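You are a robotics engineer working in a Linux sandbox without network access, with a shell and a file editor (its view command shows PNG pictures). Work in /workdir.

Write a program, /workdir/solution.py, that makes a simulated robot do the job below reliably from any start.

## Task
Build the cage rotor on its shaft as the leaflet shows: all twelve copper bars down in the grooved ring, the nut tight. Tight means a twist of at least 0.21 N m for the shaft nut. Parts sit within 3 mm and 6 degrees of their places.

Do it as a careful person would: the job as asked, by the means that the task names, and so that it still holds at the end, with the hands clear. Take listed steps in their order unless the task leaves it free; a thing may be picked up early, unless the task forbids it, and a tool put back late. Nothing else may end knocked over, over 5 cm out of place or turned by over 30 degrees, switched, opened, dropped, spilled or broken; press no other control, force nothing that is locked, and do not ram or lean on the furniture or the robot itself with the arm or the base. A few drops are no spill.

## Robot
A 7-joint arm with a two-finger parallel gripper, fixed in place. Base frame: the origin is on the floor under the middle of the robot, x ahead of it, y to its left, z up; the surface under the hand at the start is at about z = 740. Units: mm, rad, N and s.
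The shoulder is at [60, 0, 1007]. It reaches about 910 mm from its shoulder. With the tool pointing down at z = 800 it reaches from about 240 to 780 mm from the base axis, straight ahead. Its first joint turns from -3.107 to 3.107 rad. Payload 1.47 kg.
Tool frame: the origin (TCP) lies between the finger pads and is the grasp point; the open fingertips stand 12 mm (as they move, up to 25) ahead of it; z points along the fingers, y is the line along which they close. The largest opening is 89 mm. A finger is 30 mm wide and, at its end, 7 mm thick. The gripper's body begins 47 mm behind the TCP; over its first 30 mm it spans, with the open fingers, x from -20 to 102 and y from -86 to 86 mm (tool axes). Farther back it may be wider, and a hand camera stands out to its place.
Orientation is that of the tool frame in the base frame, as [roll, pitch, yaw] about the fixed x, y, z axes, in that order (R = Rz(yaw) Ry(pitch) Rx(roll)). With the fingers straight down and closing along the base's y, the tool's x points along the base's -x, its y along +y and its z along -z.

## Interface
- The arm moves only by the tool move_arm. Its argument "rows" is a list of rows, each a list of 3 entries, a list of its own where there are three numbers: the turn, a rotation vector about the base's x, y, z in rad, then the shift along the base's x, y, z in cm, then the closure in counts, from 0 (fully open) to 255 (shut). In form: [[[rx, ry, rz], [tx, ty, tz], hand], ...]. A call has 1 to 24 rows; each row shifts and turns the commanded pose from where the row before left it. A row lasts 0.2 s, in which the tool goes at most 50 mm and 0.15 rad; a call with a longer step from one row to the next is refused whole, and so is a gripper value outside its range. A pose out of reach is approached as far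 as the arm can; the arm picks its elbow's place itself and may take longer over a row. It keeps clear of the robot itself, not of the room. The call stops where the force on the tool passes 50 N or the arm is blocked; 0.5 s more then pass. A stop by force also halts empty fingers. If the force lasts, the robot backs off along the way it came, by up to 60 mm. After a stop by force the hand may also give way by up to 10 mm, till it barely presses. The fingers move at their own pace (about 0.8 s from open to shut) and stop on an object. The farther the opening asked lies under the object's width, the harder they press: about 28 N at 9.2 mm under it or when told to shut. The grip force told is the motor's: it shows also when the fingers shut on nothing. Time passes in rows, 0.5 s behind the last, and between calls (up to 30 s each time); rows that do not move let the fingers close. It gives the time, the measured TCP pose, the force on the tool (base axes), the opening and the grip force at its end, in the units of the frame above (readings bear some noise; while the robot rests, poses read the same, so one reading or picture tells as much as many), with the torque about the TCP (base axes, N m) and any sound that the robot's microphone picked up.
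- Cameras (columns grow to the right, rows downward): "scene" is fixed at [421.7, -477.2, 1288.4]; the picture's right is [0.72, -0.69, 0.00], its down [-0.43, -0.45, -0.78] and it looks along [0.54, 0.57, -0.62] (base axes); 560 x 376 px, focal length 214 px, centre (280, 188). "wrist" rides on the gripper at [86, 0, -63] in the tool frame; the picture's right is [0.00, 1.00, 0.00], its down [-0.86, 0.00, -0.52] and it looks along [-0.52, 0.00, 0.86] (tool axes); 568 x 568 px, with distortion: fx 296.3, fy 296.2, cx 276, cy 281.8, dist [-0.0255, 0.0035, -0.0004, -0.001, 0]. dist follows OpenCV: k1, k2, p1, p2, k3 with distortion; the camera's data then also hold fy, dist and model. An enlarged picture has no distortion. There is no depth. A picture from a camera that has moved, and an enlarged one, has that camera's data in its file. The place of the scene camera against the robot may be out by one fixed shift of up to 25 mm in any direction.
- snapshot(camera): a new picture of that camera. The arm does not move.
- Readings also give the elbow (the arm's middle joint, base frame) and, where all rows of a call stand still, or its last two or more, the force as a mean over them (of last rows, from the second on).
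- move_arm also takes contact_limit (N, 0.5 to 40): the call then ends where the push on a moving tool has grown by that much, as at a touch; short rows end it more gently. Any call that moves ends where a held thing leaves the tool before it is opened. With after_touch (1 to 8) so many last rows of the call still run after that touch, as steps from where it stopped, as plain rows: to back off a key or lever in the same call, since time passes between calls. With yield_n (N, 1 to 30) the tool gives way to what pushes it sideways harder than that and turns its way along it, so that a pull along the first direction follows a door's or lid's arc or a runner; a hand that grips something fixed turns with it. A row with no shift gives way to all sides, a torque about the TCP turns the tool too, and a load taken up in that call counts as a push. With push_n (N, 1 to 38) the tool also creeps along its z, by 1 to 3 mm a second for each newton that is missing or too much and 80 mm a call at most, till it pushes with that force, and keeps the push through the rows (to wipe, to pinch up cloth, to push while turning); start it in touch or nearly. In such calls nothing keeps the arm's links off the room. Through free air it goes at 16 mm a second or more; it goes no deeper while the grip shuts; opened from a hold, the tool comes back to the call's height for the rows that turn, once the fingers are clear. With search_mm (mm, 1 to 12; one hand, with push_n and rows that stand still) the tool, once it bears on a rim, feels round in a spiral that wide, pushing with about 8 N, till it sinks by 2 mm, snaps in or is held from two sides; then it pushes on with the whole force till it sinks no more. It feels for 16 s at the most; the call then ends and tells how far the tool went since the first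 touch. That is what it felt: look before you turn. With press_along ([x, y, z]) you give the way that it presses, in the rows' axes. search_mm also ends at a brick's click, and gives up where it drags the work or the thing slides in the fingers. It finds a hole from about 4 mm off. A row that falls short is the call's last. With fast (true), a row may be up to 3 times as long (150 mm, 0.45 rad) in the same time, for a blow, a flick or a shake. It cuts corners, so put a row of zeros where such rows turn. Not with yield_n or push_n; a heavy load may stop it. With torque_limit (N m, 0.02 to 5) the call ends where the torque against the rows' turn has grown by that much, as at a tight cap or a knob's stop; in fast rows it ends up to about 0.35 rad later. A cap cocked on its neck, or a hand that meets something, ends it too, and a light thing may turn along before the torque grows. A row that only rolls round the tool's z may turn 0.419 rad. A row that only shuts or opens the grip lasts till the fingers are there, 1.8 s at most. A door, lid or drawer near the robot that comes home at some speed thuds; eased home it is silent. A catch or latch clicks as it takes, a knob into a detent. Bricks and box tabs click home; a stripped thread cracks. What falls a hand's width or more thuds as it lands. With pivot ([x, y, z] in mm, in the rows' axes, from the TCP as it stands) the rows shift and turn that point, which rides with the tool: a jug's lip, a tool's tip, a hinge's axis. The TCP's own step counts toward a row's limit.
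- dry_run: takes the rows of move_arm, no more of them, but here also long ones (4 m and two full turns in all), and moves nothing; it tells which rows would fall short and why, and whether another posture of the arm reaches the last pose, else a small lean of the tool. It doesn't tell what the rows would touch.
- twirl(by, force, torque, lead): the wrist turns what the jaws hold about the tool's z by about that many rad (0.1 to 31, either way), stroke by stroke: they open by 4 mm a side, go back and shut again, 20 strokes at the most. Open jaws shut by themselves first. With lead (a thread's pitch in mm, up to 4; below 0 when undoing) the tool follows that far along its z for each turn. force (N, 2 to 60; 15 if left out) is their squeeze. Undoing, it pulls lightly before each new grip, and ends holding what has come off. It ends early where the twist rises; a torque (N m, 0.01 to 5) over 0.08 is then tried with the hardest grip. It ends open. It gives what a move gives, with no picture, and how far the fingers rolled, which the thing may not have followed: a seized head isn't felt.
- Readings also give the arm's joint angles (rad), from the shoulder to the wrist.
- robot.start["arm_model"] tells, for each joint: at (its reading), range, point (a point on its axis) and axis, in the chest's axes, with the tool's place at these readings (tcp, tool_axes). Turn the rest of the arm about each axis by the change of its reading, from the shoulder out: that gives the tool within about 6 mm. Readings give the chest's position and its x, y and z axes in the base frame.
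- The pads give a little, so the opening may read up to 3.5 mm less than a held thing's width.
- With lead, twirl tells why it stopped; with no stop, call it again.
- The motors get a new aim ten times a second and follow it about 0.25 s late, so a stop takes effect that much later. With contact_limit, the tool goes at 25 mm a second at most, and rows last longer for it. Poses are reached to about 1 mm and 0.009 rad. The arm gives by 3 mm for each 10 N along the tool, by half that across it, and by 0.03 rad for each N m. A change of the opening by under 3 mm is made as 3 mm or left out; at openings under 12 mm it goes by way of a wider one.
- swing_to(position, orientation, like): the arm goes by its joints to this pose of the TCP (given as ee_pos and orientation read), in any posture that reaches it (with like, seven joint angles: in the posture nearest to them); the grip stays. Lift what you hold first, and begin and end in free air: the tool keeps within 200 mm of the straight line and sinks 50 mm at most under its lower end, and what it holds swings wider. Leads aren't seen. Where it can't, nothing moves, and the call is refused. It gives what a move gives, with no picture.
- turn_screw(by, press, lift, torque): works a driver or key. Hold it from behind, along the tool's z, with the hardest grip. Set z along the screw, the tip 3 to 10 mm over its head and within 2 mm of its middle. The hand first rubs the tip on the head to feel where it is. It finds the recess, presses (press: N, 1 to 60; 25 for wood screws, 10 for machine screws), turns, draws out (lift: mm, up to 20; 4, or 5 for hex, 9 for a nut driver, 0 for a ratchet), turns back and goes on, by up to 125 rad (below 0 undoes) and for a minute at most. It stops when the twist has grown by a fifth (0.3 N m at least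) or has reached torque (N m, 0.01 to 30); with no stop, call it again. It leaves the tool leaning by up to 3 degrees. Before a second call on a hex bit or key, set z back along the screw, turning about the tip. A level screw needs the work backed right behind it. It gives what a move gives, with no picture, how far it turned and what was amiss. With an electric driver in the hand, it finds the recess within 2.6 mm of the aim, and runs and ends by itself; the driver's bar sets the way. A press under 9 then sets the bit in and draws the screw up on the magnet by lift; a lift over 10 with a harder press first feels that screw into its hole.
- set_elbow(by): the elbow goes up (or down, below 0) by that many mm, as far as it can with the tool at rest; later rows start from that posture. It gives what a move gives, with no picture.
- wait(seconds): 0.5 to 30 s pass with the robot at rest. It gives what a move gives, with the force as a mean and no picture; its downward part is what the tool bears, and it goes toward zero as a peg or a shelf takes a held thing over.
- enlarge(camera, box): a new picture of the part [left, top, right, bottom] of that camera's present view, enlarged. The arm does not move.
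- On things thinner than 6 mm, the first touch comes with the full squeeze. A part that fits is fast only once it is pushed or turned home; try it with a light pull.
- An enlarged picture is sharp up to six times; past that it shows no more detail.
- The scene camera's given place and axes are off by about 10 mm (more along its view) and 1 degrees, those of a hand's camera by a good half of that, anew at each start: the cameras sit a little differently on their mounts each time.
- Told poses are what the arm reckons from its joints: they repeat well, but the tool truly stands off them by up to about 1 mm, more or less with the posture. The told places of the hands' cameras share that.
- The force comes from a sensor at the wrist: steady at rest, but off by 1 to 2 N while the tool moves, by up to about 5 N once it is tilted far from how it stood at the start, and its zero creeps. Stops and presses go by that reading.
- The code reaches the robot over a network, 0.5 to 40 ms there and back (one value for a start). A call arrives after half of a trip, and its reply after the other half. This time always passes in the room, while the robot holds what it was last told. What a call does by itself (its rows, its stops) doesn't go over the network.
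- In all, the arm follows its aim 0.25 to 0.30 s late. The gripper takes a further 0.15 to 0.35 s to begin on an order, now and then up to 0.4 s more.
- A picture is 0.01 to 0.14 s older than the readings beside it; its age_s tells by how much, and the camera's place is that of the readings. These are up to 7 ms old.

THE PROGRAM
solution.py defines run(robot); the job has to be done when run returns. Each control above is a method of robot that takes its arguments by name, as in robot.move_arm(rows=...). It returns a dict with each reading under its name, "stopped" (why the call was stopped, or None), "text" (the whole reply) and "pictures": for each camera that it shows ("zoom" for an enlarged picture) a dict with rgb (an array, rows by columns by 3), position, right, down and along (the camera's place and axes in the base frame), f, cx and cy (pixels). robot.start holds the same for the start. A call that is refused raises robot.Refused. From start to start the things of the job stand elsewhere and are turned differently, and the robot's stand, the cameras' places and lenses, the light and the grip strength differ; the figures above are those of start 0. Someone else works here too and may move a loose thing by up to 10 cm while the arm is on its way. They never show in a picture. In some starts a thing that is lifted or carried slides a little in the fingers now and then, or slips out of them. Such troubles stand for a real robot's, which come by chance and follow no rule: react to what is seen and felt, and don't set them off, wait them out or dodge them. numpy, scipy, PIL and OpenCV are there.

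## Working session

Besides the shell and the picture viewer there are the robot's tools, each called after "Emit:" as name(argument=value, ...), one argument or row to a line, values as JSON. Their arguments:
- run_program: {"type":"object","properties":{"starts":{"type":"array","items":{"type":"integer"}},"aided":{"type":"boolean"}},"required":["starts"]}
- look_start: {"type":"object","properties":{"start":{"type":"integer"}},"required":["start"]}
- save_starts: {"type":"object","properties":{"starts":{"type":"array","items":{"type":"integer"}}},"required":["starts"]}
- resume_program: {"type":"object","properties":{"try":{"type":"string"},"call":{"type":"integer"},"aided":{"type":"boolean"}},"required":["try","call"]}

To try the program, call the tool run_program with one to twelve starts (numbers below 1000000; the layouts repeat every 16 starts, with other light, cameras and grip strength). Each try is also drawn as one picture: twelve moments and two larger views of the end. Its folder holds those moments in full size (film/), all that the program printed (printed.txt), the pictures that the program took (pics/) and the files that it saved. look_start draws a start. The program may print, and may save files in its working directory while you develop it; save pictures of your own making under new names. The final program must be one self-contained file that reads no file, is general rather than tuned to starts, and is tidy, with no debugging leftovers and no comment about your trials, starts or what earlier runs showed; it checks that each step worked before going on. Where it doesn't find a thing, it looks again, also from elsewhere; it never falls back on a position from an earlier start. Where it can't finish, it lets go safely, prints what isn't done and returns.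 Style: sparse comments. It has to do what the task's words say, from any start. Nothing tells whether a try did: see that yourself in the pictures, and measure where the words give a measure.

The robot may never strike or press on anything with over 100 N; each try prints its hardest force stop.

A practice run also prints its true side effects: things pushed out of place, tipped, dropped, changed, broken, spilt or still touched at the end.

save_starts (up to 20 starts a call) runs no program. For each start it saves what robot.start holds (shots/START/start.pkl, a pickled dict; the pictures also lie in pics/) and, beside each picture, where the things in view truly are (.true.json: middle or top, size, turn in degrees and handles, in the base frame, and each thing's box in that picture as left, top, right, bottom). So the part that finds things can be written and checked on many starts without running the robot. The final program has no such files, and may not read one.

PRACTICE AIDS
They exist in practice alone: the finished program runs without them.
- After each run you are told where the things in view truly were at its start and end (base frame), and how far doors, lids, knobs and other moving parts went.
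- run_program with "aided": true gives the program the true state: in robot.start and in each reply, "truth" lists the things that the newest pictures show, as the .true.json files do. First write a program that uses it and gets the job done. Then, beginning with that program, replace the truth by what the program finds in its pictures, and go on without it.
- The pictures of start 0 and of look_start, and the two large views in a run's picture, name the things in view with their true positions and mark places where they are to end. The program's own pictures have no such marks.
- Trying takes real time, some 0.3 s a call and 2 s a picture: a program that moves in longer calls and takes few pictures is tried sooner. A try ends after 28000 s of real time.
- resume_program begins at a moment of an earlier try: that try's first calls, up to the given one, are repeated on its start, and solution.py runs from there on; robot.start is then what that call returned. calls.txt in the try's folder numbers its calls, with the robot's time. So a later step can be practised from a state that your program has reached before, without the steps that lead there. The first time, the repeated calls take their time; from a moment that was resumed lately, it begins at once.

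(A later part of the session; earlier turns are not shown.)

Emit:
run_program(
  starts=[3,4,5,6,7,8,9,10,12,13,14,15],
)

```text
start 3: the program ran to its end; ended at 567 s after 398 calls; force stops 0; side effects: none; picture: runs/011_start3/film.png
truly, at the start (base frame, mm): grooved end ring middle [598.0, 57.0, 745.0], turned 73.0 degrees; lamination pack middle [450.0, -25.0, 747.0], turned 101.0 degrees; lamination pack middle [821.0, 171.0, 747.0], turned 82.0 degrees; lamination pack middle [720.0, -47.0, 747.0], turned 45.0 degrees; lamination pack middle [692.0, 331.0, 747.0], turned -38.0 degrees; copper bar middle [573.0, -204.0, 783.0], turned -98.0 degrees; copper bar middle [569.0, -236.0, 783.0], turned -98.0 degrees; copper bar middle [565.0, -268.0, 783.0], turned -98.0 degrees; copper bar middle [560.0, -299.0, 783.0], turned -98.0 degrees; copper bar middle [556.0, -331.0, 783.0], turned -98.0 degrees; copper bar middle [552.0, -363.0, 783.0], turned -98.0 degrees; copper bar middle [617.0, -210.0, 783.0], turned -98.0 degrees; copper bar middle [612.0, -242.0, 783.0], turned -98.0 degrees; copper bar middle [608.0, -273.0, 783.0], turned -98.0 degrees; copper bar middle [604.0, -305.0, 783.0], turned -98.0 degrees; copper bar middle [600.0, -337.0, 783.0], turned -98.0 degrees
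truly, at the end (base frame, mm): grooved end ring middle [575.0, -80.0, 789.0], turned 58.0 degrees; lamination pack middle [575.0, -80.0, 801.0], turned -90.0 degrees; lamination pack middle [575.0, -80.0, 843.0], turned -90.0 degrees; lamination pack middle [575.0, -80.0, 815.0], turned -90.0 degrees; lamination pack middle [575.0, -80.0, 829.0], turned -90.0 degrees; copper bar middle [553.0, -80.0, 825.0], turned -94.0 degrees; copper bar middle [556.0, -91.0, 825.0], turned -69.0 degrees; copper bar middle [564.0, -100.0, 825.0], turned -104.0 degrees; copper bar middle [575.0, -102.0, 825.0], turned -104.0 degrees; copper bar middle [595.0, -91.0, 825.0], turned -111.0 degrees; copper bar middle [658.0, -153.0, 743.0], turned -96.0 degrees; copper bar middle [587.0, -99.0, 825.0], turned -71.0 degrees; copper bar middle [598.0, -80.0, 825.0], turned -105.0 degrees; copper bar middle [594.0, -69.0, 825.0], turned -90.0 degrees; copper bar middle [586.0, -61.0, 825.0], turned -109.0 degrees; copper bar middle [575.0, -58.0, 825.0], turned -102.0 degrees
the lamination pack is not in the hand; looking again
the copper bar is not in the hand; looking again
Stopped: no further bar was found. Not done: bar 12, the drilled ring, the collar, setting the nut on, tightening the nut.

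start 4: the program ran to its end; ended at 963 s after 461 calls; force stops 0; side effects: none; picture: runs/011_start4/film.png
truly, at the start (base frame, mm): grooved end ring middle [667.0, -93.0, 745.0], turned 140.0 degrees; lamination pack middle [516.0, 69.0, 747.0], turned -89.0 degrees; lamination pack middle [662.0, 72.0, 747.0], turned 124.0 degrees; lamination pack middle [842.0, 245.0, 747.0], turned -57.0 degrees; lamination pack middle [619.0, 220.0, 747.0], turned -12.0 degrees; copper bar middle [482.0, -224.0, 783.0], turned -78.0 degrees; copper bar middle [489.0, -256.0, 783.0], turned -78.0 degrees; copper bar middle [496.0, -287.0, 783.0], turned -78.0 degrees; copper bar middle [503.0, -318.0, 783.0], turned -78.0 degrees; copper bar middle [509.0, -349.0, 783.0], turned -78.0 degrees; copper bar middle [516.0, -381.0, 783.0], turned -78.0 degrees; copper bar middle [525.0, -215.0, 783.0], turned -78.0 degrees; copper bar middle [532.0, -246.0, 783.0], turned -78.0 degrees; copper bar middle [539.0, -278.0, 783.0], turned -78.0 degrees; copper bar middle [546.0, -309.0, 783.0], turned -78.0 degrees; copper bar middle [552.0, -340.0, 783.0], turned -78.0 degrees
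truly, at the end (base frame, mm): grooved end ring middle [575.0, -81.0, 789.0], turned 140.0 degrees; lamination pack middle [575.0, -80.0, 801.0], turned -92.0 degrees; lamination pack middle [575.0, -80.0, 815.0], turned -92.0 degrees; lamination pack middle [575.0, -80.0, 843.0], turned -92.0 degrees; lamination pack middle [575.0, -80.0, 829.0], turned -92.0 degrees; copper bar middle [553.0, -80.0, 825.0], turned -85.0 degrees; copper bar middle [556.0, -91.0, 825.0], turned -70.0 degrees; copper bar middle [575.0, -103.0, 825.0], turned -79.0 degrees; copper bar middle [594.0, -92.0, 825.0], turned -112.0 degrees; copper bar middle [595.0, -70.0, 825.0], turned -70.0 degrees; copper bar middle [576.0, -58.0, 825.0], turned -78.0 degrees; copper bar middle [563.0, -100.0, 825.0], turned -106.0 degrees; copper bar middle [586.0, -100.0, 825.0], turned -71.0 degrees; copper bar middle [598.0, -81.0, 825.0], turned -80.0 degrees; copper bar middle [587.0, -61.0, 825.0], turned -88.0 degrees; drilled end ring middle [575.0, -80.0, 855.0], turned -152.0 degrees
Stopped: the nut did not come tight. Not done: tightening the nut.

start 5: the program ran to its end; ended at 214 s after 135 calls; force stops 0; side effects: cage pack2 is still touched; picture: runs/011_start5/film.png
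truly, at the start (base frame, mm): grooved end ring middle [420.0, -259.0, 745.0], turned -128.0 degrees; lamination pack middle [589.0, -49.0, 747.0], turned 86.0 degrees; lamination pack middle [395.0, 121.0, 747.0], turned 35.0 degrees; lamination pack middle [692.0, -275.0, 747.0], turned 98.0 degrees; lamination pack middle [692.0, -39.0, 747.0], turned -89.0 degrees; copper bar middle [539.0, -314.0, 783.0], turned -82.0 degrees; copper bar middle [543.0, -345.0, 783.0], turned -82.0 degrees; copper bar middle [548.0, -377.0, 783.0], turned -82.0 degrees; copper bar middle [552.0, -409.0, 783.0], turned -82.0 degrees; copper bar middle [557.0, -440.0, 783.0], turned -82.0 degrees; copper bar middle [561.0, -472.0, 783.0], turned -82.0 degrees; copper bar middle [582.0, -307.0, 783.0], turned -82.0 degrees; copper bar middle [587.0, -339.0, 783.0], turned -82.0 degrees; copper bar middle [591.0, -371.0, 783.0], turned -82.0 degrees; copper bar middle [596.0, -402.0, 783.0], turned -82.0 degrees; copper bar middle [600.0, -434.0, 783.0], turned -82.0 degrees
truly, at the end (base frame, mm): grooved end ring middle [575.0, -179.0, 789.0], turned -113.0 degrees; lamination pack middle [575.0, -180.0, 815.0], turned -90.0 degrees; lamination pack middle [575.0, -180.0, 801.0], turned -90.0 degrees; lamination pack middle [691.0, -273.0, 885.0], turned 100.0 degrees; lamination pack middle [575.0, -180.0, 829.0], turned -90.0 degrees; copper bar middle [539.0, -314.0, 783.0], turned -82.0 degrees; copper bar middle [543.0, -345.0, 783.0], turned -82.0 degrees; copper bar middle [548.0, -377.0, 783.0], turned -82.0 degrees; copper bar middle [552.0, -409.0, 783.0], turned -82.0 degrees; copper bar middle [557.0, -440.0, 783.0], turned -82.0 degrees; copper bar middle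 [582.0, -307.0, 783.0], turned -82.0 degrees; copper bar middle [587.0, -339.0, 783.0], turned -82.0 degrees; copper bar middle [591.0, -371.0, 783.0], turned -82.0 degrees; copper bar middle [596.0, -402.0, 783.0], turned -82.0 degrees; copper bar middle [600.0, -434.0, 783.0], turned -82.0 degrees; drilled end ring middle [772.0, -162.0, 745.0], turned 34.0 degrees
the lamination pack is not in the hand; looking again
Stopped: the arm cannot get there. Not done: pack 4, bar 1, bar 2, bar 3, bar 4, bar 5, bar 6, bar 7, bar 8, bar 9, bar 10, bar 11, bar 12, the drilled ring, the collar, setting the nut on, tightening the nut.

start 6: the program ran to its end; ended at 848 s after 448 calls; force stops 0; side effects: none; picture: runs/011_start6/film.png
truly, at the start (base frame, mm): grooved end ring middle [563.0, 268.0, 745.0], turned -24.0 degrees; lamination pack middle [358.0, 240.0, 747.0], turned 143.0 degrees; lamination pack middle [393.0, 350.0, 747.0], turned -165.0 degrees; lamination pack middle [699.0, -7.0, 747.0], turned 120.0 degrees; lamination pack middle [518.0, 64.0, 747.0], turned -102.0 degrees; copper bar middle [550.0, -154.0, 783.0], turned -63.0 degrees; copper bar middle [565.0, -183.0, 783.0], turned -63.0 degrees; copper bar middle [579.0, -211.0, 783.0], turned -63.0 degrees; copper bar middle [593.0, -240.0, 783.0], turned -63.0 degrees; copper bar middle [608.0, -269.0, 783.0], turned -63.0 degrees; copper bar middle [622.0, -297.0, 783.0], turned -63.0 degrees; copper bar middle [590.0, -134.0, 783.0], turned -63.0 degrees; copper bar middle [604.0, -163.0, 783.0], turned -63.0 degrees; copper bar middle [618.0, -192.0, 783.0], turned -63.0 degrees; copper bar middle [633.0, -220.0, 783.0], turned -63.0 degrees; copper bar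 middle [647.0, -249.0, 783.0], turned -63.0 degrees
truly, at the end (base frame, mm): grooved end ring middle [574.0, -30.0, 789.0], turned -55.0 degrees; lamination pack middle [575.0, -30.0, 801.0], turned -91.0 degrees; lamination pack middle [575.0, -30.0, 829.0], turned -90.0 degrees; lamination pack middle [575.0, -30.0, 843.0], turned -90.0 degrees; lamination pack middle [575.0, -30.0, 815.0], turned -90.0 degrees; copper bar middle [552.0, -30.0, 825.0], turned -54.0 degrees; copper bar middle [555.0, -41.0, 825.0], turned -71.0 degrees; copper bar middle [575.0, -52.0, 825.0], turned -81.0 degrees; copper bar middle [594.0, -42.0, 825.0], turned -35.0 degrees; copper bar middle [594.0, -19.0, 825.0], turned -69.0 degrees; copper bar middle [575.0, -8.0, 825.0], turned -53.0 degrees; copper bar middle [564.0, -50.0, 825.0], turned -39.0 degrees; copper bar middle [586.0, -50.0, 825.0], turned -74.0 degrees; copper bar middle [597.0, -30.0, 825.0], turned -61.0 degrees; copper bar middle [586.0, -11.0, 825.0], turned -63.0 degrees; drilled end ring middle [575.0, -30.0, 855.0], turned 150.0 degrees
Stopped: the nut did not come tight. Not done: tightening the nut.

start 7: the program ran to its end; ended at 926 s after 495 calls; force stops 0; side effects: none; picture: runs/011_start7/film.png
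truly, at the start (base frame, mm): grooved end ring middle [527.0, 38.0, 745.0], turned -99.0 degrees; lamination pack middle [621.0, -102.0, 747.0], turned -163.0 degrees; lamination pack middle [362.0, 144.0, 747.0], turned -116.0 degrees; lamination pack middle [659.0, 106.0, 747.0], turned -152.0 degrees; lamination pack middle [326.0, -105.0, 747.0], turned 23.0 degrees; copper bar middle [517.0, -298.0, 783.0], turned -85.0 degrees; copper bar middle [520.0, -330.0, 783.0], turned -85.0 degrees; copper bar middle [523.0, -362.0, 783.0], turned -85.0 degrees; copper bar middle [526.0, -394.0, 783.0], turned -85.0 degrees; copper bar middle [528.0, -426.0, 783.0], turned -85.0 degrees; copper bar middle [531.0, -458.0, 783.0], turned -85.0 degrees; copper bar middle [561.0, -295.0, 783.0], turned -85.0 degrees; copper bar middle [564.0, -326.0, 783.0], turned -85.0 degrees; copper bar middle [567.0, -358.0, 783.0], turned -85.0 degrees; copper bar middle [569.0, -390.0, 783.0], turned -85.0 degrees; copper bar middle [572.0, -422.0, 783.0], turned -85.0 degrees
truly, at the end (base frame, mm): grooved end ring middle [525.0, -181.0, 789.0], turned -125.0 degrees; lamination pack middle [525.0, -180.0, 829.0], turned -91.0 degrees; lamination pack middle [525.0, -180.0, 815.0], turned -91.0 degrees; lamination pack middle [525.0, -180.0, 843.0], turned -91.0 degrees; lamination pack middle [525.0, -180.0, 801.0], turned -91.0 degrees; copper bar middle [506.0, -191.0, 825.0], turned -72.0 degrees; copper bar middle [525.0, -203.0, 825.0], turned -79.0 degrees; copper bar middle [544.0, -192.0, 825.0], turned -95.0 degrees; copper bar middle [545.0, -169.0, 825.0], turned -96.0 degrees; copper bar middle [526.0, -158.0, 825.0], turned -77.0 degrees; copper bar middle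 [514.0, -200.0, 825.0], turned -110.0 degrees; copper bar middle [536.0, -200.0, 825.0], turned -71.0 degrees; copper bar middle [547.0, -180.0, 825.0], turned -79.0 degrees; copper bar middle [537.0, -160.0, 825.0], turned -86.0 degrees; drilled end ring middle [525.0, -180.0, 855.0], turned -1.0 degrees; spacer collar middle [525.0, -180.0, 858.0], turned 140.0 degrees
the lamination pack is not in the hand; looking again
the lamination pack is not in the hand; looking again
Stopped: the nut did not come tight. Not done: tightening the nut.

start 8: the program ran to its end; ended at 467 s after 327 calls; force stops 0; side effects: none; picture: runs/011_start8/film.png
truly, at the start (base frame, mm): grooved end ring middle [536.0, -86.0, 745.0], turned -70.0 degrees; lamination pack middle [374.0, 118.0, 747.0], turned -41.0 degrees; lamination pack middle [517.0, 245.0, 747.0], turned -91.0 degrees; lamination pack middle [673.0, 33.0, 747.0], turned -104.0 degrees; lamination pack middle [455.0, 16.0, 747.0], turned -153.0 degrees; copper bar middle [484.0, -358.0, 783.0], turned -64.0 degrees; copper bar middle [499.0, -387.0, 783.0], turned -64.0 degrees; copper bar middle [513.0, -416.0, 783.0], turned -64.0 degrees; copper bar middle [527.0, -445.0, 783.0], turned -64.0 degrees; copper bar middle [541.0, -473.0, 783.0], turned -64.0 degrees; copper bar middle [556.0, -502.0, 783.0], turned -64.0 degrees; copper bar middle [524.0, -339.0, 783.0], turned -64.0 degrees; copper bar middle [538.0, -368.0, 783.0], turned -64.0 degrees; copper bar middle [552.0, -396.0, 783.0], turned -64.0 degrees; copper bar middle [567.0, -425.0, 783.0], turned -64.0 degrees; copper bar middle [581.0, -454.0, 783.0], turned -64.0 degrees
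truly, at the end (base frame, mm): grooved end ring middle [525.0, -180.0, 789.0], turned -1.0 degrees; lamination pack middle [525.0, -180.0, 801.0], turned -90.0 degrees; lamination pack middle [525.0, -180.0, 829.0], turned -89.0 degrees; lamination pack middle [525.0, -180.0, 843.0], turned -89.0 degrees; lamination pack middle [525.0, -180.0, 815.0], turned -89.0 degrees; copper bar middle [503.0, -181.0, 825.0], turned -58.0 degrees; copper bar middle [514.0, -200.0, 825.0], turned -42.0 degrees; copper bar middle [536.0, -199.0, 825.0], turned -73.0 degrees; copper bar middle [548.0, -180.0, 825.0], turned -77.0 degrees; copper bar middle [536.0, -161.0, 825.0], turned -64.0 degrees; copper bar middle [514.0, -161.0, 825.0], turned -44.0 degrees; copper bar middle [505.0, -192.0, 825.0], turned -72.0 degrees; copper bar middle [525.0, -202.0, 825.0], turned -80.0 degrees; copper bar middle [545.0, -191.0, 825.0], turned -34.0 degrees; copper bar middle [544.0, -169.0, 825.0], turned -70.0 degrees; copper bar middle [525.0, -158.0, 825.0], turned -55.0 degrees
Stopped: the arm cannot get there. Not done: setting the nut on, tightening the nut.

start 9: the program ran to its end; ended at 168 s after 99 calls; force stops 0; side effects: cage pack1 is still touched; picture: runs/011_start9/film.png
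truly, at the start (base frame, mm): grooved end ring middle [485.0, 180.0, 745.0], turned 156.0 degrees; lamination pack middle [611.0, 20.0, 747.0], turned -63.0 degrees; lamination pack middle [314.0, 42.0, 747.0], turned -135.0 degrees; lamination pack middle [346.0, -81.0, 747.0], turned 110.0 degrees; lamination pack middle [627.0, 112.0, 747.0], turned -9.0 degrees; copper bar middle [556.0, -169.0, 783.0], turned -120.0 degrees; copper bar middle [540.0, -196.0, 783.0], turned -120.0 degrees; copper bar middle [524.0, -224.0, 783.0], turned -120.0 degrees; copper bar middle [508.0, -252.0, 783.0], turned -120.0 degrees; copper bar middle [492.0, -280.0, 783.0], turned -120.0 degrees; copper bar middle [476.0, -307.0, 783.0], turned -120.0 degrees; copper bar middle [594.0, -191.0, 783.0], turned -120.0 degrees; copper bar middle [578.0, -218.0, 783.0], turned -120.0 degrees; copper bar middle [562.0, -246.0, 783.0], turned -120.0 degrees; copper bar middle [546.0, -274.0, 783.0], turned -120.0 degrees; copper bar middle [530.0, -302.0, 783.0], turned -120.0 degrees
truly, at the end (base frame, mm): grooved end ring middle [525.0, -80.0, 789.0], turned 123.0 degrees; lamination pack middle [611.0, 20.0, 747.0], turned -63.0 degrees; lamination pack middle [422.0, -3.0, 925.0], turned -110.0 degrees; lamination pack middle [346.0, -81.0, 747.0], turned 110.0 degrees; copper bar middle [540.0, -196.0, 783.0], turned -120.0 degrees; copper bar middle [524.0, -224.0, 783.0], turned -120.0 degrees; copper bar middle [508.0, -252.0, 783.0], turned -120.0 degrees; copper bar middle [492.0, -280.0, 783.0], turned -120.0 degrees; copper bar middle [476.0, -307.0, 783.0], turned -120.0 degrees; copper bar middle [594.0, -191.0, 783.0], turned -120.0 degrees; copper bar middle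 [578.0, -218.0, 783.0], turned -120.0 degrees; copper bar middle [562.0, -246.0, 783.0], turned -120.0 degrees; copper bar middle [546.0, -274.0, 783.0], turned -120.0 degrees; copper bar middle [530.0, -302.0, 783.0], turned -120.0 degrees; copper bar middle [514.0, -329.0, 783.0], turned -120.0 degrees; spacer collar middle [339.0, -359.0, 748.0], turned 112.0 degrees
the lamination pack is not where it was; looking again
the lamination pack is not in the hand; looking again
Stopped: the arm cannot get there. Not done: pack 1, pack 2, pack 3, pack 4, bar 1, bar 2, bar 3, bar 4, bar 5, bar 6, bar 7, bar 8, bar 9, bar 10, bar 11, bar 12, the drilled ring, the collar, setting the nut on, tightening the nut.

start 10: the program ran to its end; ended at 1139 s after 513 calls; force stops 0; side effects: none; picture: runs/011_start10/film.png
truly, at the start (base frame, mm): grooved end ring middle [488.0, -142.0, 745.0], turned -26.0 degrees; lamination pack middle [712.0, 196.0, 747.0], turned 133.0 degrees; lamination pack middle [377.0, -67.0, 747.0], turned -114.0 degrees; lamination pack middle [484.0, 14.0, 747.0], turned -8.0 degrees; lamination pack middle [633.0, 38.0, 747.0], turned -118.0 degrees; copper bar middle [510.0, -343.0, 783.0], turned -70.0 degrees; copper bar middle [521.0, -373.0, 783.0], turned -70.0 degrees; copper bar middle [532.0, -403.0, 783.0], turned -70.0 degrees; copper bar middle [543.0, -433.0, 783.0], turned -70.0 degrees; copper bar middle [554.0, -463.0, 783.0], turned -70.0 degrees; copper bar middle [565.0, -493.0, 783.0], turned -70.0 degrees; copper bar middle [551.0, -328.0, 783.0], turned -70.0 degrees; copper bar middle [562.0, -358.0, 783.0], turned -70.0 degrees; copper bar middle [573.0, -388.0, 783.0], turned -70.0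 degrees; copper bar middle [584.0, -418.0, 783.0], turned -70.0 degrees; copper bar middle [595.0, -448.0, 783.0], turned -70.0 degrees
truly, at the end (base frame, mm): grooved end ring middle [575.0, -180.0, 789.0], turned -36.0 degrees; lamination pack middle [575.0, -180.0, 843.0], turned -93.0 degrees; lamination pack middle [575.0, -180.0, 801.0], turned -92.0 degrees; lamination pack middle [575.0, -180.0, 815.0], turned -92.0 degrees; lamination pack middle [575.0, -180.0, 829.0], turned -92.0 degrees; copper bar middle [553.0, -180.0, 825.0], turned -74.0 degrees; copper bar middle [563.0, -199.0, 825.0], turned -55.0 degrees; copper bar middle [586.0, -200.0, 825.0], turned -72.0 degrees; copper bar middle [598.0, -181.0, 825.0], turned -81.0 degrees; copper bar middle [587.0, -161.0, 825.0], turned -64.0 degrees; copper bar middle [564.0, -160.0, 825.0], turned -74.0 degrees; copper bar middle [555.0, -191.0, 825.0], turned -72.0 degrees; copper bar middle [574.0, -203.0, 825.0], turned -79.0 degrees; copper bar middle [594.0, -192.0, 825.0], turned -31.0 degrees; copper bar middle [595.0, -170.0, 825.0], turned -72.0 degrees; copper bar middle [576.0, -158.0, 825.0], turned -80.0 degrees
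the lamination pack is not where it was; looking again
the lamination pack is not in the hand; looking again
the drilled ring is not in the hand; looking again
Stopped: the nut did not come tight. Not done: tightening the nut.

start 12: the program ran to its end; ended at 963 s after 478 calls; force stops 0; side effects: none; picture: runs/011_start12/film.png
truly, at the start (base frame, mm): grooved end ring middle [427.0, -212.0, 745.0], turned 159.0 degrees; lamination pack middle [673.0, -229.0, 747.0], turned -101.0 degrees; lamination pack middle [435.0, 52.0, 747.0], turned 148.0 degrees; lamination pack middle [523.0, -11.0, 747.0], turned 4.0 degrees; lamination pack middle [634.0, 206.0, 747.0], turned 91.0 degrees; copper bar middle [541.0, -321.0, 783.0], turned -104.0 degrees; copper bar middle [533.0, -352.0, 783.0], turned -104.0 degrees; copper bar middle [526.0, -383.0, 783.0], turned -104.0 degrees; copper bar middle [518.0, -414.0, 783.0], turned -104.0 degrees; copper bar middle [511.0, -445.0, 783.0], turned -104.0 degrees; copper bar middle [503.0, -476.0, 783.0], turned -104.0 degrees; copper bar middle [584.0, -331.0, 783.0], turned -104.0 degrees; copper bar middle [576.0, -363.0, 783.0], turned -104.0 degrees; copper bar middle [568.0, -394.0, 783.0], turned -104.0 degrees; copper bar middle [561.0, -425.0, 783.0], turned -104.0 degrees; copper bar middle [553.0, -456.0, 783.0], turned -104.0 degrees
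truly, at the end (base frame, mm): grooved end ring middle [575.0, -180.0, 789.0], turned 169.0 degrees; lamination pack middle [575.0, -180.0, 843.0], turned -92.0 degrees; lamination pack middle [575.0, -180.0, 801.0], turned -91.0 degrees; lamination pack middle [575.0, -180.0, 815.0], turned -91.0 degrees; lamination pack middle [575.0, -180.0, 829.0], turned -91.0 degrees; copper bar middle [555.0, -191.0, 825.0], turned -71.0 degrees; copper bar middle [564.0, -199.0, 825.0], turned -110.0 degrees; copper bar middle [575.0, -203.0, 825.0], turned -100.0 degrees; copper bar middle [597.0, -180.0, 825.0], turned -100.0 degrees; copper bar middle [586.0, -161.0, 825.0], turned -111.0 degrees; copper bar middle [586.0, -200.0, 825.0], turned -69.0 degrees; copper bar middle [594.0, -191.0, 825.0], turned -108.0 degrees; copper bar middle [594.0, -169.0, 825.0], turned -116.0 degrees; copper bar middle [575.0, -157.0, 825.0], turned -96.0 degrees; copper bar middle [564.0, -160.0, 825.0], turned -91.0 degrees; drilled end ring middle [575.0, -180.0, 855.0], turned 58.0 degrees
the drilled ring is not in the hand; looking again
Stopped: the nut did not come tight. Not done: tightening the nut.

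start 13: the program ran to its end; ended at 1040 s after 451 calls; force stops 0; side effects: none; picture: runs/011_start13/film.png
truly, at the start (base frame, mm): grooved end ring middle [407.0, 194.0, 745.0], turned 150.0 degrees; lamination pack middle [701.0, 42.0, 747.0], turned 179.0 degrees; lamination pack middle [588.0, 207.0, 747.0], turned 49.0 degrees; lamination pack middle [577.0, 39.0, 747.0], turned -15.0 degrees; lamination pack middle [407.0, 105.0, 747.0], turned -81.0 degrees; copper bar middle [543.0, -227.0, 783.0], turned -82.0 degrees; copper bar middle [547.0, -259.0, 783.0], turned -82.0 degrees; copper bar middle [552.0, -291.0, 783.0], turned -82.0 degrees; copper bar middle [556.0, -322.0, 783.0], turned -82.0 degrees; copper bar middle [561.0, -354.0, 783.0], turned -82.0 degrees; copper bar middle [566.0, -386.0, 783.0], turned -82.0 degrees; copper bar middle [586.0, -221.0, 783.0], turned -82.0 degrees; copper bar middle [591.0, -253.0, 783.0], turned -82.0 degrees; copper bar middle [595.0, -284.0, 783.0], turned -82.0 degrees; copper bar middle [600.0, -316.0, 783.0], turned -82.0 degrees; copper bar middle [605.0, -348.0, 783.0], turned -82.0 degrees
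truly, at the end (base frame, mm): grooved end ring middle [524.0, -80.0, 789.0], turned 111.0 degrees; lamination pack middle [525.0, -80.0, 843.0], turned -92.0 degrees; lamination pack middle [525.0, -80.0, 829.0], turned -92.0 degrees; lamination pack middle [525.0, -80.0, 815.0], turned -91.0 degrees; lamination pack middle [525.0, -80.0, 801.0], turned -91.0 degrees; copper bar middle [505.0, -91.0, 825.0], turned -95.0 degrees; copper bar middle [525.0, -102.0, 825.0], turned -78.0 degrees; copper bar middle [544.0, -92.0, 825.0], turned -109.0 degrees; copper bar middle [545.0, -69.0, 825.0], turned -98.0 degrees; copper bar middle [525.0, -57.0, 825.0], turned -76.0 degrees; copper bar middle [514.0, -99.0, 825.0], turned -112.0 degrees; copper bar middle [536.0, -100.0, 825.0], turned -77.0 degrees; copper bar middle [548.0, -81.0, 825.0], turned -75.0 degrees; copper bar middle [537.0, -61.0, 825.0], turned -88.0 degrees; copper bar middle [514.0, -61.0, 825.0], turned -92.0 degrees; drilled end ring middle [525.0, -80.0, 855.0], turned 28.0 degrees
Stopped: the nut did not come tight. Not done: tightening the nut.

start 14: the program ran to its end; ended at 939 s after 454 calls; force stops 0; side effects: none; picture: runs/011_start14/film.png
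truly, at the start (base frame, mm): grooved end ring middle [331.0, -185.0, 745.0], turned -133.0 degrees; lamination pack middle [430.0, -145.0, 747.0], turned -32.0 degrees; lamination pack middle [773.0, 141.0, 747.0], turned 154.0 degrees; lamination pack middle [446.0, 48.0, 747.0], turned 165.0 degrees; lamination pack middle [619.0, -172.0, 747.0], turned 68.0 degrees; copper bar middle [488.0, -285.0, 783.0], turned -88.0 degrees; copper bar middle [489.0, -317.0, 783.0], turned -88.0 degrees; copper bar middle [490.0, -349.0, 783.0], turned -88.0 degrees; copper bar middle [491.0, -381.0, 783.0], turned -88.0 degrees; copper bar middle [493.0, -413.0, 783.0], turned -88.0 degrees; copper bar middle [494.0, -445.0, 783.0], turned -88.0 degrees; copper bar middle [532.0, -284.0, 783.0], turned -88.0 degrees; copper bar middle [533.0, -316.0, 783.0], turned -88.0 degrees; copper bar middle [534.0, -348.0, 783.0], turned -88.0 degrees; copper bar middle [535.0, -380.0, 783.0], turned -88.0 degrees; copper bar middle [537.0, -412.0, 783.0], turned -88.0 degrees
truly, at the end (base frame, mm): grooved end ring middle [525.0, -180.0, 789.0], turned -88.0 degrees; lamination pack middle [525.0, -180.0, 815.0], turned -92.0 degrees; lamination pack middle [525.0, -180.0, 843.0], turned -92.0 degrees; lamination pack middle [525.0, -180.0, 801.0], turned -92.0 degrees; lamination pack middle [525.0, -180.0, 829.0], turned -92.0 degrees; copper bar middle [503.0, -180.0, 825.0], turned -90.0 degrees; copper bar middle [506.0, -191.0, 825.0], turned -70.0 degrees; copper bar middle [525.0, -203.0, 825.0], turned -78.0 degrees; copper bar middle [544.0, -192.0, 825.0], turned -113.0 degrees; copper bar middle [545.0, -170.0, 825.0], turned -97.0 degrees; copper bar middle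 [513.0, -200.0, 825.0], turned -110.0 degrees; copper bar middle [536.0, -200.0, 825.0], turned -71.0 degrees; copper bar middle [548.0, -181.0, 825.0], turned -73.0 degrees; copper bar middle [537.0, -161.0, 825.0], turned -85.0 degrees; copper bar middle [506.0, -169.0, 825.0], turned -94.0 degrees; drilled end ring middle [525.0, -180.0, 855.0], turned 28.0 degrees
The rotor is built and the nut is tight.

start 15: the program ran to its end; ended at 415 s after 293 calls; force stops 0; side effects: cage bar3 is still touched; picture: runs/011_start15/film.png
truly, at the start (base frame, mm): grooved end ring middle [581.0, -73.0, 745.0], turned -134.0 degrees; lamination pack middle [441.0, 137.0, 747.0], turned -122.0 degrees; lamination pack middle [630.0, 146.0, 747.0], turned 112.0 degrees; lamination pack middle [676.0, -68.0, 747.0], turned 16.0 degrees; lamination pack middle [824.0, -17.0, 747.0], turned -150.0 degrees; copper bar middle [463.0, -298.0, 783.0], turned -56.0 degrees; copper bar middle [480.0, -325.0, 783.0], turned -56.0 degrees; copper bar middle [498.0, -352.0, 783.0], turned -56.0 degrees; copper bar middle [516.0, -378.0, 783.0], turned -56.0 degrees; copper bar middle [533.0, -405.0, 783.0], turned -56.0 degrees; copper bar middle [551.0, -432.0, 783.0], turned -56.0 degrees; copper bar middle [499.0, -274.0, 783.0], turned -56.0 degrees; copper bar middle [517.0, -301.0, 783.0], turned -56.0 degrees; copper bar middle [535.0, -327.0, 783.0], turned -56.0 degrees; copper bar middle [552.0, -354.0, 783.0], turned -56.0 degrees; copper bar middle [570.0, -381.0, 783.0], turned -56.0 degrees
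truly, at the end (base frame, mm): grooved end ring middle [625.0, -230.0, 789.0], turned -161.0 degrees; lamination pack middle [625.0, -230.0, 801.0], turned -90.0 degrees; lamination pack middle [625.0, -230.0, 815.0], turned -90.0 degrees; lamination pack middle [625.0, -230.0, 829.0], turned -90.0 degrees; lamination pack middle [625.0, -230.0, 843.0], turned -89.0 degrees; copper bar middle [603.0, -230.0, 825.0], turned -56.0 degrees; copper bar middle [614.0, -249.0, 825.0], turned -40.0 degrees; copper bar middle [636.0, -249.0, 825.0], turned -48.0 degrees; copper bar middle [589.0, -210.0, 982.0], turned -73.0 degrees; copper bar middle [534.0, -405.0, 783.0], turned -57.0 degrees; copper bar middle [551.0, -431.0, 783.0], turned -57.0 degrees; copper bar middle [606.0, -242.0, 825.0], turned -56.0 degrees; copper bar middle [625.0, -253.0, 825.0], turned -79.0 degrees; copper bar middle [645.0, -241.0, 825.0], turned -53.0 degrees; copper bar middle [553.0, -354.0, 783.0], turned -57.0 degrees; copper bar middle [570.0, -380.0, 783.0], turned -57.0 degrees
the grooved ring is not where it was; looking again
the lamination pack is not in the hand; looking again
Stopped: a bar would not go in. Not done: bar 7, bar 8, bar 9, bar 10, bar 11, bar 12, the drilled ring, the collar, setting the nut on, tightening the nut.
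```

```bash
cd /workdir
for s in 4 6 14; do echo == $s; grep -E "twirl|twist|on shaft shaft nut" runs/011_start$s/log.txt | cut -c1-170; done
```

```text
== 4
on shaft shaft nut 0.865 [ 0.94 -0.14  0.29] 0.0
on shaft shaft nut 0.929 [ 0.84 -0.38  9.88] 0.0
  #369 twirl 24 578.1 [574.7  -80.6  897.2   -2.94   0.01   0.01] 18.5 None : 7
on shaft shaft nut 0.921 [ 1.33 -0.52  5.83] 0.0
  #376 twirl 24 652.9 [574.6  -80.4  892.9   -2.95   0.     0.01] 18.5 None : 7
on shaft shaft nut 0.975 [ 0.98 -0.3   1.26] 0.0
twist 0.11 [0.05, 0.02, 0.13] None
  #387 twirl 8.275 687.5 [574.9  -80.7  892.8   -1.29  -0.     0.  ] 0.017 the twist at the wrist rose to the torque asked for : 2
stopped: the twist at the wrist rose to the torque asked for
on shaft shaft nut 0.85 [ 1.1  -0.2   1.11] 0.0
twist 0.02 [0.08, 0.0, 0.0] stopped in row 19: the torque grew by the amount asked; the commanded pose is now the measured one
  #397 twirl 7.662 732.1 [575.7  -80.7  893.    -0.54   0.     0.  ] 2.478 the twist at the wrist rose to the torque asked for : 4
stopped: the twist at the wrist rose to the torque asked for
on shaft shaft nut 0.87 [1.28 0.06 1.23] 0.0
twist 0.07 [0.1, 0.0, -0.06] stopped in row 3: the torque grew by the amount asked; the commanded pose is now the measured one
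  #407 twirl 8.14 755.2 [575.6  -80.8  892.1   -0.55  -0.     0.  ] 0.297 the twist at the wrist rose to the torque asked for : 2
stopped: the twist at the wrist rose to the torque asked for
on shaft shaft nut 0.766 [ 1.5  -0.44  1.53] 0.0
twist 0.02 [0.16, -0.04, 0.0] stopped in row 3: the torque grew by the amount asked; the commanded pose is now the measured one
  #417 twirl 9.426 812.3 [575.5 -80.6 892.1  -0.2   0.    0. ] 6.336 the twist at the wrist rose to the torque asked for : 6
stopped: the twist at the wrist rose to the torque asked for
on shaft shaft nut 0.816 [ 1.   -0.35  1.1 ] 0.0
twist 0.08 [-0.03, 0.05, -0.07] stopped in row 5: the torque grew by the amount asked; the commanded pose is now the measured one
  #427 twirl 7.626 834.5 [575.2  -80.3  892.2   -0.25  -0.     0.  ] 0.017 the twist at the wrist rose to the torque asked for : 2
stopped: the twist at the wrist rose to the torque asked for
on shaft shaft nut 0.875 [ 1.04 -0.36  0.97] 0.0
twist 0.05 [0.08, 0.04, 0.05] stopped in row 5: the torque grew by the amount asked; the commanded pose is now the measured one
  #437 twirl 7.043 859.5 [575.2  -80.7  892.2   -0.58  -0.     0.  ] 0.262 the twist at the wrist rose to the torque asked for : 2
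stopped: the twist at the wrist rose to the torque asked for
on shaft shaft nut 0.786 [ 1.05 -0.38  1.2 ] 0.0
twist 0.11 [0.07, 0.03, 0.11] None
  #448 twirl 8.012 906.7 [574.7  -80.2  892.3   -0.57  -0.01  -0.01] 2.758 the twist at the wrist rose to the torque asked for : 4
stopped: the twist at the wrist rose to the torque asked for
on shaft shaft nut 0.841 [ 0.99 -0.4   1.21] 0.0
twist 0.07 [0.06, 0.05, 0.08] None
  #459 twirl 8.055 960.6 [574.6 -79.8 892.3  -0.7  -0.    0. ] 2.67 the twist at the wrist rose to the torque asked for : 5
stopped: the twist at the wrist rose to the torque asked for
== 6
on shaft shaft nut 0.846 [ 0.27 -0.38 -0.47] 0.0
on shaft shaft nut 0.921 [ 0.43 -0.34  8.66] 0.131
  #358 twirl 24 555.6 [575.2  -30.   894.5   -2.68   0.01   0.  ] 18.326 None : 7
on shaft shaft nut 0.959 [ 1.17 -0.35  4.99] 0.0
  #365 twirl 23.917 628.4 [575.6  -29.4  890.8   -2.51   0.01   0.01] 18.151 None : 7
on shaft shaft nut 0.882 [ 0.62 -0.16  0.44] 0.0
twist 0.02 [-0.02, -0.08, -0.03] None
  #376 twirl 4.857 664.2 [575.1  -30.8  891.1   -0.92   0.    -0.  ] 0.785 the twist at the wrist rose to the torque asked for : 2
stopped: the twist at the wrist rose to the torque asked for
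on shaft shaft nut 0.843 [1.04 0.   0.4 ] 0.0
twist 0.0 [0.01, -0.18, -0.01] stopped in row 7: the torque grew by the amount asked; the commanded pose is now the measured one
  #386 twirl 4.678 690.5 [574.9  -30.3  891.1   -0.54   0.    -0.  ] 0.262 the twist at the wrist rose to the torque asked for : 2
stopped: the twist at the wrist rose to the torque asked for
on shaft shaft nut 0.949 [ 0.89 -0.27  0.15] 0.0
twist 0.07 [-0.09, -0.1, -0.09] stopped in row 8: the torque grew by the amount asked; the commanded pose is now the measured one
  #396 twirl 3.639 714.8 [575.3  -30.4  890.9   -0.22   0.     0.  ] 0.017 the twist at the wrist rose to the torque asked for : 2
stopped: the twist at the wrist rose to the torque asked for
on shaft shaft nut 0.911 [ 0.66 -0.53  0.07] 0.0
twist 0.08 [-0.12, -0.11, -0.1] stopped in row 9: the torque grew by the amount asked; the commanded pose is now the measured one
  #406 twirl 3.279 740.0 [574.8 -29.9 891.8  -0.6   0.    0. ] 0.367 the twist at the wrist rose to the torque asked for : 2
stopped: the twist at the wrist rose to the torque asked for
on shaft shaft nut 0.841 [ 0.65 -0.29  0.3 ] 0.0
twist 0.06 [0.11, -0.15, -0.09] stopped in row 9: the torque grew by the amount asked; the commanded pose is now the measured one
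  #416 twirl 4.259 766.5 [575.2  -30.4  891.7   -0.57   0.     0.  ] 0.262 the twist at the wrist rose to the torque asked for : 2
stopped: the twist at the wrist rose to the torque asked for
on shaft shaft nut 0.897 [ 1.38 -0.38  0.45] 0.0
twist 0.07 [0.03, -0.2, -0.09] stopped in row 10: the torque grew by the amount asked; the commanded pose is now the measured one
  #426 twirl 4.903 793.0 [575.2  -30.5  890.8   -0.65   0.     0.  ] 0.262 the twist at the wrist rose to the torque asked for : 2
stopped: the twist at the wrist rose to the torque asked for
on shaft shaft nut 0.92 [ 0.74 -0.37  0.22] 0.0
twist 0.07 [0.05, -0.2, -0.09] stopped in row 11: the torque grew by the amount asked; the commanded pose is now the measured one
  #436 twirl 3.932 819.3 [575.4  -30.8  891.    -0.64   0.     0.  ] 0.367 the twist at the wrist rose to the torque asked for : 2
stopped: the twist at the wrist rose to the torque asked for
on shaft shaft nut 0.912 [ 0.96 -0.34  0.54] 0.0
twist 0.04 [-0.14, -0.12, -0.06] stopped in row 12: the torque grew by the amount asked; the commanded pose is now the measured one
  #446 twirl 5.257 846.5 [575.9  -30.7  891.7   -0.67   0.     0.01] 0.367 the twist at the wrist rose to the torque asked for : 2
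stopped: the twist at the wrist rose to the torque asked for
== 14
on shaft shaft nut 0.938 [ 0.4   0.22 -0.15] 0.0
on shaft shaft nut 0.966 [ 1.03 -0.19 10.25] 0.0
  #364 twirl 24 553.7 [ 524.9  -180.5   897.7    -3.17    0.01    0.  ] 18.5 None : 7
on shaft shaft nut 0.948 [ 0.7  -0.3   5.29] 0.0
  #371 twirl 24 626.9 [ 524.3  -180.2   892.1    -3.17    0.     -0.01] 18.5 None : 7
on shaft shaft nut 0.913 [0.53 0.03 1.03] 0.0
twist 0.18 [0.07, 0.07, 0.19] None
  #382 twirl 7.305 660.3 [ 524.6  -181.    892.     -1.31    0.      0.  ] 0.017 the twist at the wrist rose to the torque asked for : 2
stopped: the twist at the wrist rose to the torque asked for
on shaft shaft nut 0.922 [ 0.89 -0.19  1.25] 0.0
twist 0.09 [0.1, 0.06, -0.08] stopped in row 9: the torque grew by the amount asked; the commanded pose is now the measured one
  #392 twirl 8.244 689.9 [ 524.6  -180.1   892.6    -1.74   -0.      0.  ] 1.03 the twist at the wrist rose to the torque asked for : 2
stopped: the twist at the wrist rose to the torque asked for
on shaft shaft nut 0.866 [ 0.67 -0.34  0.8 ] 0.0
twist 0.07 [0.05, 0.01, -0.06] stopped in row 11: the torque grew by the amount asked; the commanded pose is now the measured one
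  #402 twirl 6.342 731.1 [ 524.3  -180.2   892.4    -0.18    0.      0.  ] 2.67 the twist at the wrist rose to the torque asked for : 4
stopped: the twist at the wrist rose to the torque asked for
on shaft shaft nut 0.908 [ 0.73 -0.24  0.8 ] 0.0
twist 0.02 [0.12, -0.01, -0.02] stopped in row 12: the torque grew by the amount asked; the commanded pose is now the measured one
  #412 twirl 6.335 793.8 [ 524.5  -180.4   892.3    -0.23   -0.     -0.  ] 5.812 the twist at the wrist rose to the torque asked for : 7
stopped: the twist at the wrist rose to the torque asked for
on shaft shaft nut 0.926 [ 0.64 -0.32  1.15] 0.0
twist 0.02 [0.11, 0.05, -0.01] stopped in row 15: the torque grew by the amount asked; the commanded pose is now the measured one
  #422 twirl 7.815 835.2 [ 523.9  -179.5   892.2    -1.01    0.01    0.  ] 3.438 the twist at the wrist rose to the torque asked for : 4
stopped: the twist at the wrist rose to the torque asked for
on shaft shaft nut 0.913 [ 0.55 -0.21  0.55] 0.0
twist 0.17 [0.06, 0.0, 0.17] None
  #433 twirl 5.308 868.8 [ 524.1  -179.8   892.3    -1.48   -0.     -0.  ] 0.297 the twist at the wrist rose to the torque asked for : 2
stopped: the twist at the wrist rose to the torque asked for
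on shaft shaft nut 0.939 [ 0.89 -0.16  0.9 ] 0.0
twist 0.0 [0.05, 0.08, 0.01] stopped in row 17: the torque grew by the amount asked; the commanded pose is now the measured one
  #443 twirl 6.783 918.5 [ 524.4 -180.4  891.4   -0.7   -0.    -0. ] 3.037 the twist at the wrist rose to the torque asked for : 5
stopped: the twist at the wrist rose to the torque asked for
on shaft shaft nut 0.897 [0.98 0.14 1.  ] 0.0
twist 0.24 [0.04, 0.07, 0.25] None
```

```bash
cd /workdir; grep -E "SLIDE|LOST|TOUCH" runs/011_start*/log.txt | sed 's/runs.011_start//; s/.log.txt//' | cut -c1-140
```

```text
10:LOST the lamination pack is not where it was
10:TOUCH at 878.808 [ 0.2 -0.2  0.1]
10:TOUCH at 878.919 [0.1 0.  0.3]
10:LOST the lamination pack is not in the hand
10:in hand copper bar 0.979 [-4.81 -0.39 57.35] [ 1.76 -0.39 14.53] [ 0.21  2.57 -0.  ] SLIDE
10:LOST the drilled ring is not in the hand
12:TOUCH at 850.593 [0.6 0.5 0.2]
12:LOST the drilled ring is not in the hand
13:TOUCH at 862.177 [-0.2  0.2  0. ]
13:in hand shaft nut 0.865 [-2.1  -0.25 22.46] [-1.89 -0.25  2.34] [-0.   -1.9   0.01] SLIDE
14:TOUCH at 863.163 [-0.4 -0.2  0.2]
14:TOUCH at 863.749 [0.  0.  0.2]
14:in hand shaft nut 0.957 [-1.17 -0.27 21.67] [-1.92 -0.27  1.62] [-0.  -1.8  0. ] SLIDE
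15:LOST the grooved ring is not where it was
15:LOST the lamination pack is not in the hand
15:TOUCH at 861.567 [-0.1  0.  -0.2]
15:in hand copper bar 0.985 [-6.63  0.7  34.42] [ 0.2   0.7  -8.74] [0.03 0.63 0.  ] SLIDE
15:in hand copper bar 0.974 [-7.53  0.52 31.22] [-0.9  -0.18 -3.2 ] [-0.13 -2.09 -0.01] SLIDE
15:TOUCH at 861.801 [ -1.9  -0.3 -14.4]
15:in hand copper bar 0.986 [-8.8   0.62 26.5 ] [-1.27  0.1  -4.72] [-0.2  -3.54 -0.02] SLIDE
15:TOUCH at 866.523 [ -2.4   0.3 -14.1]
15:in hand copper bar 0.982 [-7.46  0.76 20.47] [ 1.34  0.13 -6.03] [0.13 2.24 0.01] SLIDE
15:TOUCH at 873.022 [ -2.1   0.5 -14. ]
15:in hand copper bar 0.979 [-2.41  0.61  8.68] [  5.05  -0.15 -11.78] [ 0.99 16.64  0.1 ] SLIDE
15:TOUCH at 884.086 [ -2.4   0.3 -14.2]
15:in hand copper bar 0.981 [ 6.43  0.22 17.51] [ 8.84 -0.39  8.82] [0.58 9.71 0.06] SLIDE
15:TOUCH at 875.801 [ -0.9   0.4 -15.5]
15:in hand copper bar 0.981 [ 9.56 -0.24 29.16] [ 3.13 -0.46 11.66] [-0.16 -2.65 -0.01] SLIDE
15:TOUCH at 866.658 [  1.4   2.4 -15. ]
15:in hand copper bar 0.996 [12.62 -0.3  31.95] [ 3.05 -0.06  2.78] [0.21 3.46 0.02] SLIDE
15:TOUCH at 865.709 [  1.    2.7 -14.4]
3:LOST the lamination pack is not in the hand
3:LOST the copper bar is not in the hand
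3:in hand copper bar 0.981 [-6.54  0.02 52.19] [0.4  0.02 8.84] [0.   0.64 0.  ] SLIDE
4:in hand shaft nut 0.834 [-1.78  0.01 22.26] [-2.9   0.01  2.55] [-0.   -2.24  0.  ] SLIDE
5:TOUCH at 862.306 [ 0.1  0.6 -0.3]
5:LOST the lamination pack is not in the hand
6:in hand shaft nut 0.913 [-2.25  0.06 27.88] [-2.4   0.06  4.07] [-0.   -1.87  0.01] SLIDE
6:in hand shaft nut 0.85 [-1.96 -0.01 24.28] [-2.14 -0.01  3.47] [-0.   -1.91  0.  ] SLIDE
7:LOST the lamination pack is not in the hand
7:LOST the lamination pack is not in the hand
7:in hand shaft nut 0.893 [-2.59  0.05 22.37] [-2.75  0.05  2.15] [-0.   -2.04  0.  ] SLIDE
9:LOST the lamination pack is not where it was
9:LOST the lamination pack is not in the hand
```

```bash
cd /workdir; grep -ihE "sound|crack|thud|click|heard" runs/011_start*/log.txt | cut -c1-220 | head; for s in 3 5 7 9 10 12 15; do echo == $s; grep -E -B3 "LOST.*not in the hand" runs/011_start$s/log.txt | cut -c1-200; done
```

```text
  #88 t156 mv [574.95 -79.89 933.39  -0.42  -0.    -0.  ] err [ 78.05 271.09   0.71] F [ 0.4 -0.1 -0.3] op 47.1 0.0 heard: thud stopped in row 8: the held thing left the tool; the commanded pose is 
  #111 t186 mv [ 524.15 -180.49  932.88    1.09    0.01   -0.  ] err [75.05 60.59 -1.48] F [0.3 0.3 0. ] op 47.2 0.0 heard: thud stopped in row 7: the held thing left the tool; the commanded pose is 
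== 3
  #86 t152 mv [691.86 331.12 764.39   0.48  -0.    -0.  ] err [0.14 0.28 0.21] F [ 0.5  0.2 -0.5] op 57.6 26.4
  #87 t153 mv [691.86 331.12 794.39   0.48  -0.    -0.  ] err [ 0.14  0.28 -0.69] F [-0.1 -0.3 -2.8] op 57.6 26.3
  #88 t156 mv [574.95 -79.89 933.39  -0.42  -0.    -0.  ] err [ 78.05 271.09   0.71] F [ 0.4 -0.1 -0.3] op 47.1 0.0 heard: thud stopped in row 8: the held thing left the tool; the commanded pose is 
LOST the lamination pack is not in the hand
--
  #260 t379 mv [ 556.85 -358.23  866.76    0.56    0.     -0.  ] err [0.55 0.33 0.44] F [-0.1 -0.2  0. ] op 6.1 26.0
hole 808.144 7 0.524
  #261 t382 mv [600.19 -64.97 948.75   0.52   0.    -0.  ] err [ 0.11  0.27 -0.55] F [ 0.2 -0.4  0.1] op 0.0 21.9 stopped in row 11: the held thing left the tool; the commanded pose is
LOST the copper bar is not in the hand
== 5
   keyway [2.89 0.59 0.44]
  #106 t174 mv [ 692.24 -276.49  762.29   -0.69   -0.     -0.  ] err [-0.44  0.79  0.01] F [ 0.3  0.6 -0.5] op 58.0 24.9
  #107 t176 mv [ 692.24 -276.49  792.29   -0.69   -0.     -0.  ] err [-0.74  0.09 -0.29] F [ 0.2  0.  -0.4] op 47.3 0.0 stopped in row 2: the held thing left the tool; the commanded pose is 
LOST the lamination pack is not in the hand
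== 7
   keyway [2.65 0.69 0.33]
  #51 t94 mv [ 325.31 -104.34  763.1    -0.38    0.      0.  ] err [ 1.29 -0.36 -0.  ] F [ 0.  -0.5  0.2] op 58.0 28.1
  #52 t96 mv [ 325.31 -104.34  793.1    -0.38    0.      0.  ] err [ 1.59 -0.56  0.1 ] F [0.  0.  0.1] op 47.2 0.0 stopped in row 2: the held thing left the tool; the commanded pose is 
LOST the lamination pack is not in the hand
--
  #109 t183 mv [ 619.95 -102.03  763.88   -0.18    0.     -0.01] err [ 1.15  0.13 -0.38] F [ 0.3 -0.3  0.6] op 58.0 28.5
  #110 t184 mv [ 619.95 -102.03  793.88   -0.18    0.     -0.01] err [ 1.75  0.13 -0.48] F [ 0.4  0.  -1.8] op 58.0 27.1
  #111 t186 mv [ 524.15 -180.49  932.88    1.09    0.01   -0.  ] err [75.05 60.59 -1.48] F [0.3 0.3 0. ] op 47.2 0.0 heard: thud stopped in row 7: the held thing left the tool; the commanded pose is 
LOST the lamination pack is not in the hand
== 9
  #69 t126 mv [262.6  106.9  763.26   0.48   0.    -0.  ] err [ 0.   -0.1   0.24] F [ 0.8 -0.7 -0.2] op 58.1 26.3
  #70 t127 mv [262.6  106.9  793.26   0.48   0.    -0.  ] err [-0.4  -0.2   0.34] F [ 0.1 -0.2 -2.4] op 58.1 26.7
  #71 t128 mv [524.63 -80.21 932.26   1.35   0.01   0.  ] err [-262.53  187.11  -39.36] F [ 0.1 -0.1 -0.7] op 47.4 0.1 stopped in row 3: the held thing left the tool; the commanded pose is 
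LOST the lamination pack is not in the hand
== 10
   keyway [2.2  0.79 0.59]
  #93 t157 mv [483.55  13.21 763.47   0.04   0.     0.  ] err [0.45 0.39 0.33] F [-0.2 -0.9  0.4] op 57.6 24.2
  #94 t158 mv [483.55  13.21 793.47   0.04   0.     0.  ] err [1.05 0.79 0.33] F [-0.4  0.2 -0.2] op 47.3 0.1 stopped in row 2: the held thing left the tool; the commanded pose is 
LOST the lamination pack is not in the hand
--
  #347 t504 mv [ 691.04 -148.79  763.78   -0.23   -0.     -0.  ] err [0.56 0.19 0.42] F [-0.1 -0.5  0.2] op 57.6 23.5
  #348 t505 mv [ 691.04 -148.79  793.78   -0.23   -0.     -0.  ] err [0.76 0.79 0.82] F [-0.3  0.4 -1.2] op 57.6 23.8
  #349 t506 mv [ 575.71 -180.75  932.78   -0.16   -0.     -0.  ] err [114.99  32.05 -13.18] F [ 0.   0.2 -0.4] op 46.8 0.1 stopped in row 4: the held thing left the tool; the commanded pose is 
LOST the drilled ring is not in the hand
== 12
  #302 t434 mv [ 700.29 -131.79  763.4    -0.21    0.      0.  ] err [-0.59  0.09  0.1 ] F [-0.2  0.6  1. ] op 57.6 28.0
  #303 t435 mv [ 700.29 -131.79  793.4    -0.21    0.      0.  ] err [ 0.21 -0.31  0.1 ] F [-0.1  0.2 -0.8] op 57.6 27.9
  #304 t436 mv [ 572.98 -179.94  932.4    -0.13    0.      0.  ] err [126.72  48.14 -14.6 ] F [ 0.  -0.1  0.4] op 46.8 0.1 stopped in row 4: the held thing left the tool; the commanded pose is 
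LOST the drilled ring is not in the hand
== 15
  #133 t221 mv [699.45   1.23 762.43  -0.    -0.    -0.  ] err [-0.15 -0.53  0.67] F [-0.4 -1.7  0.7] op 58.1 28.0
  #134 t222 mv [699.45   1.23 792.43  -0.    -0.    -0.  ] err [-0.35 -0.13  0.57] F [-0.1 -0.3 -2. ] op 58.1 27.3
  #135 t224 mv [ 624.54 -230.79  931.43    1.02    0.     -0.  ] err [ 75.06 231.59 -13.33] F [-0.2  0.   0. ] op 47.3 0.0 stopped in row 4: the held thing left the tool; the commanded pose is 
LOST the lamination pack is not in the hand
```

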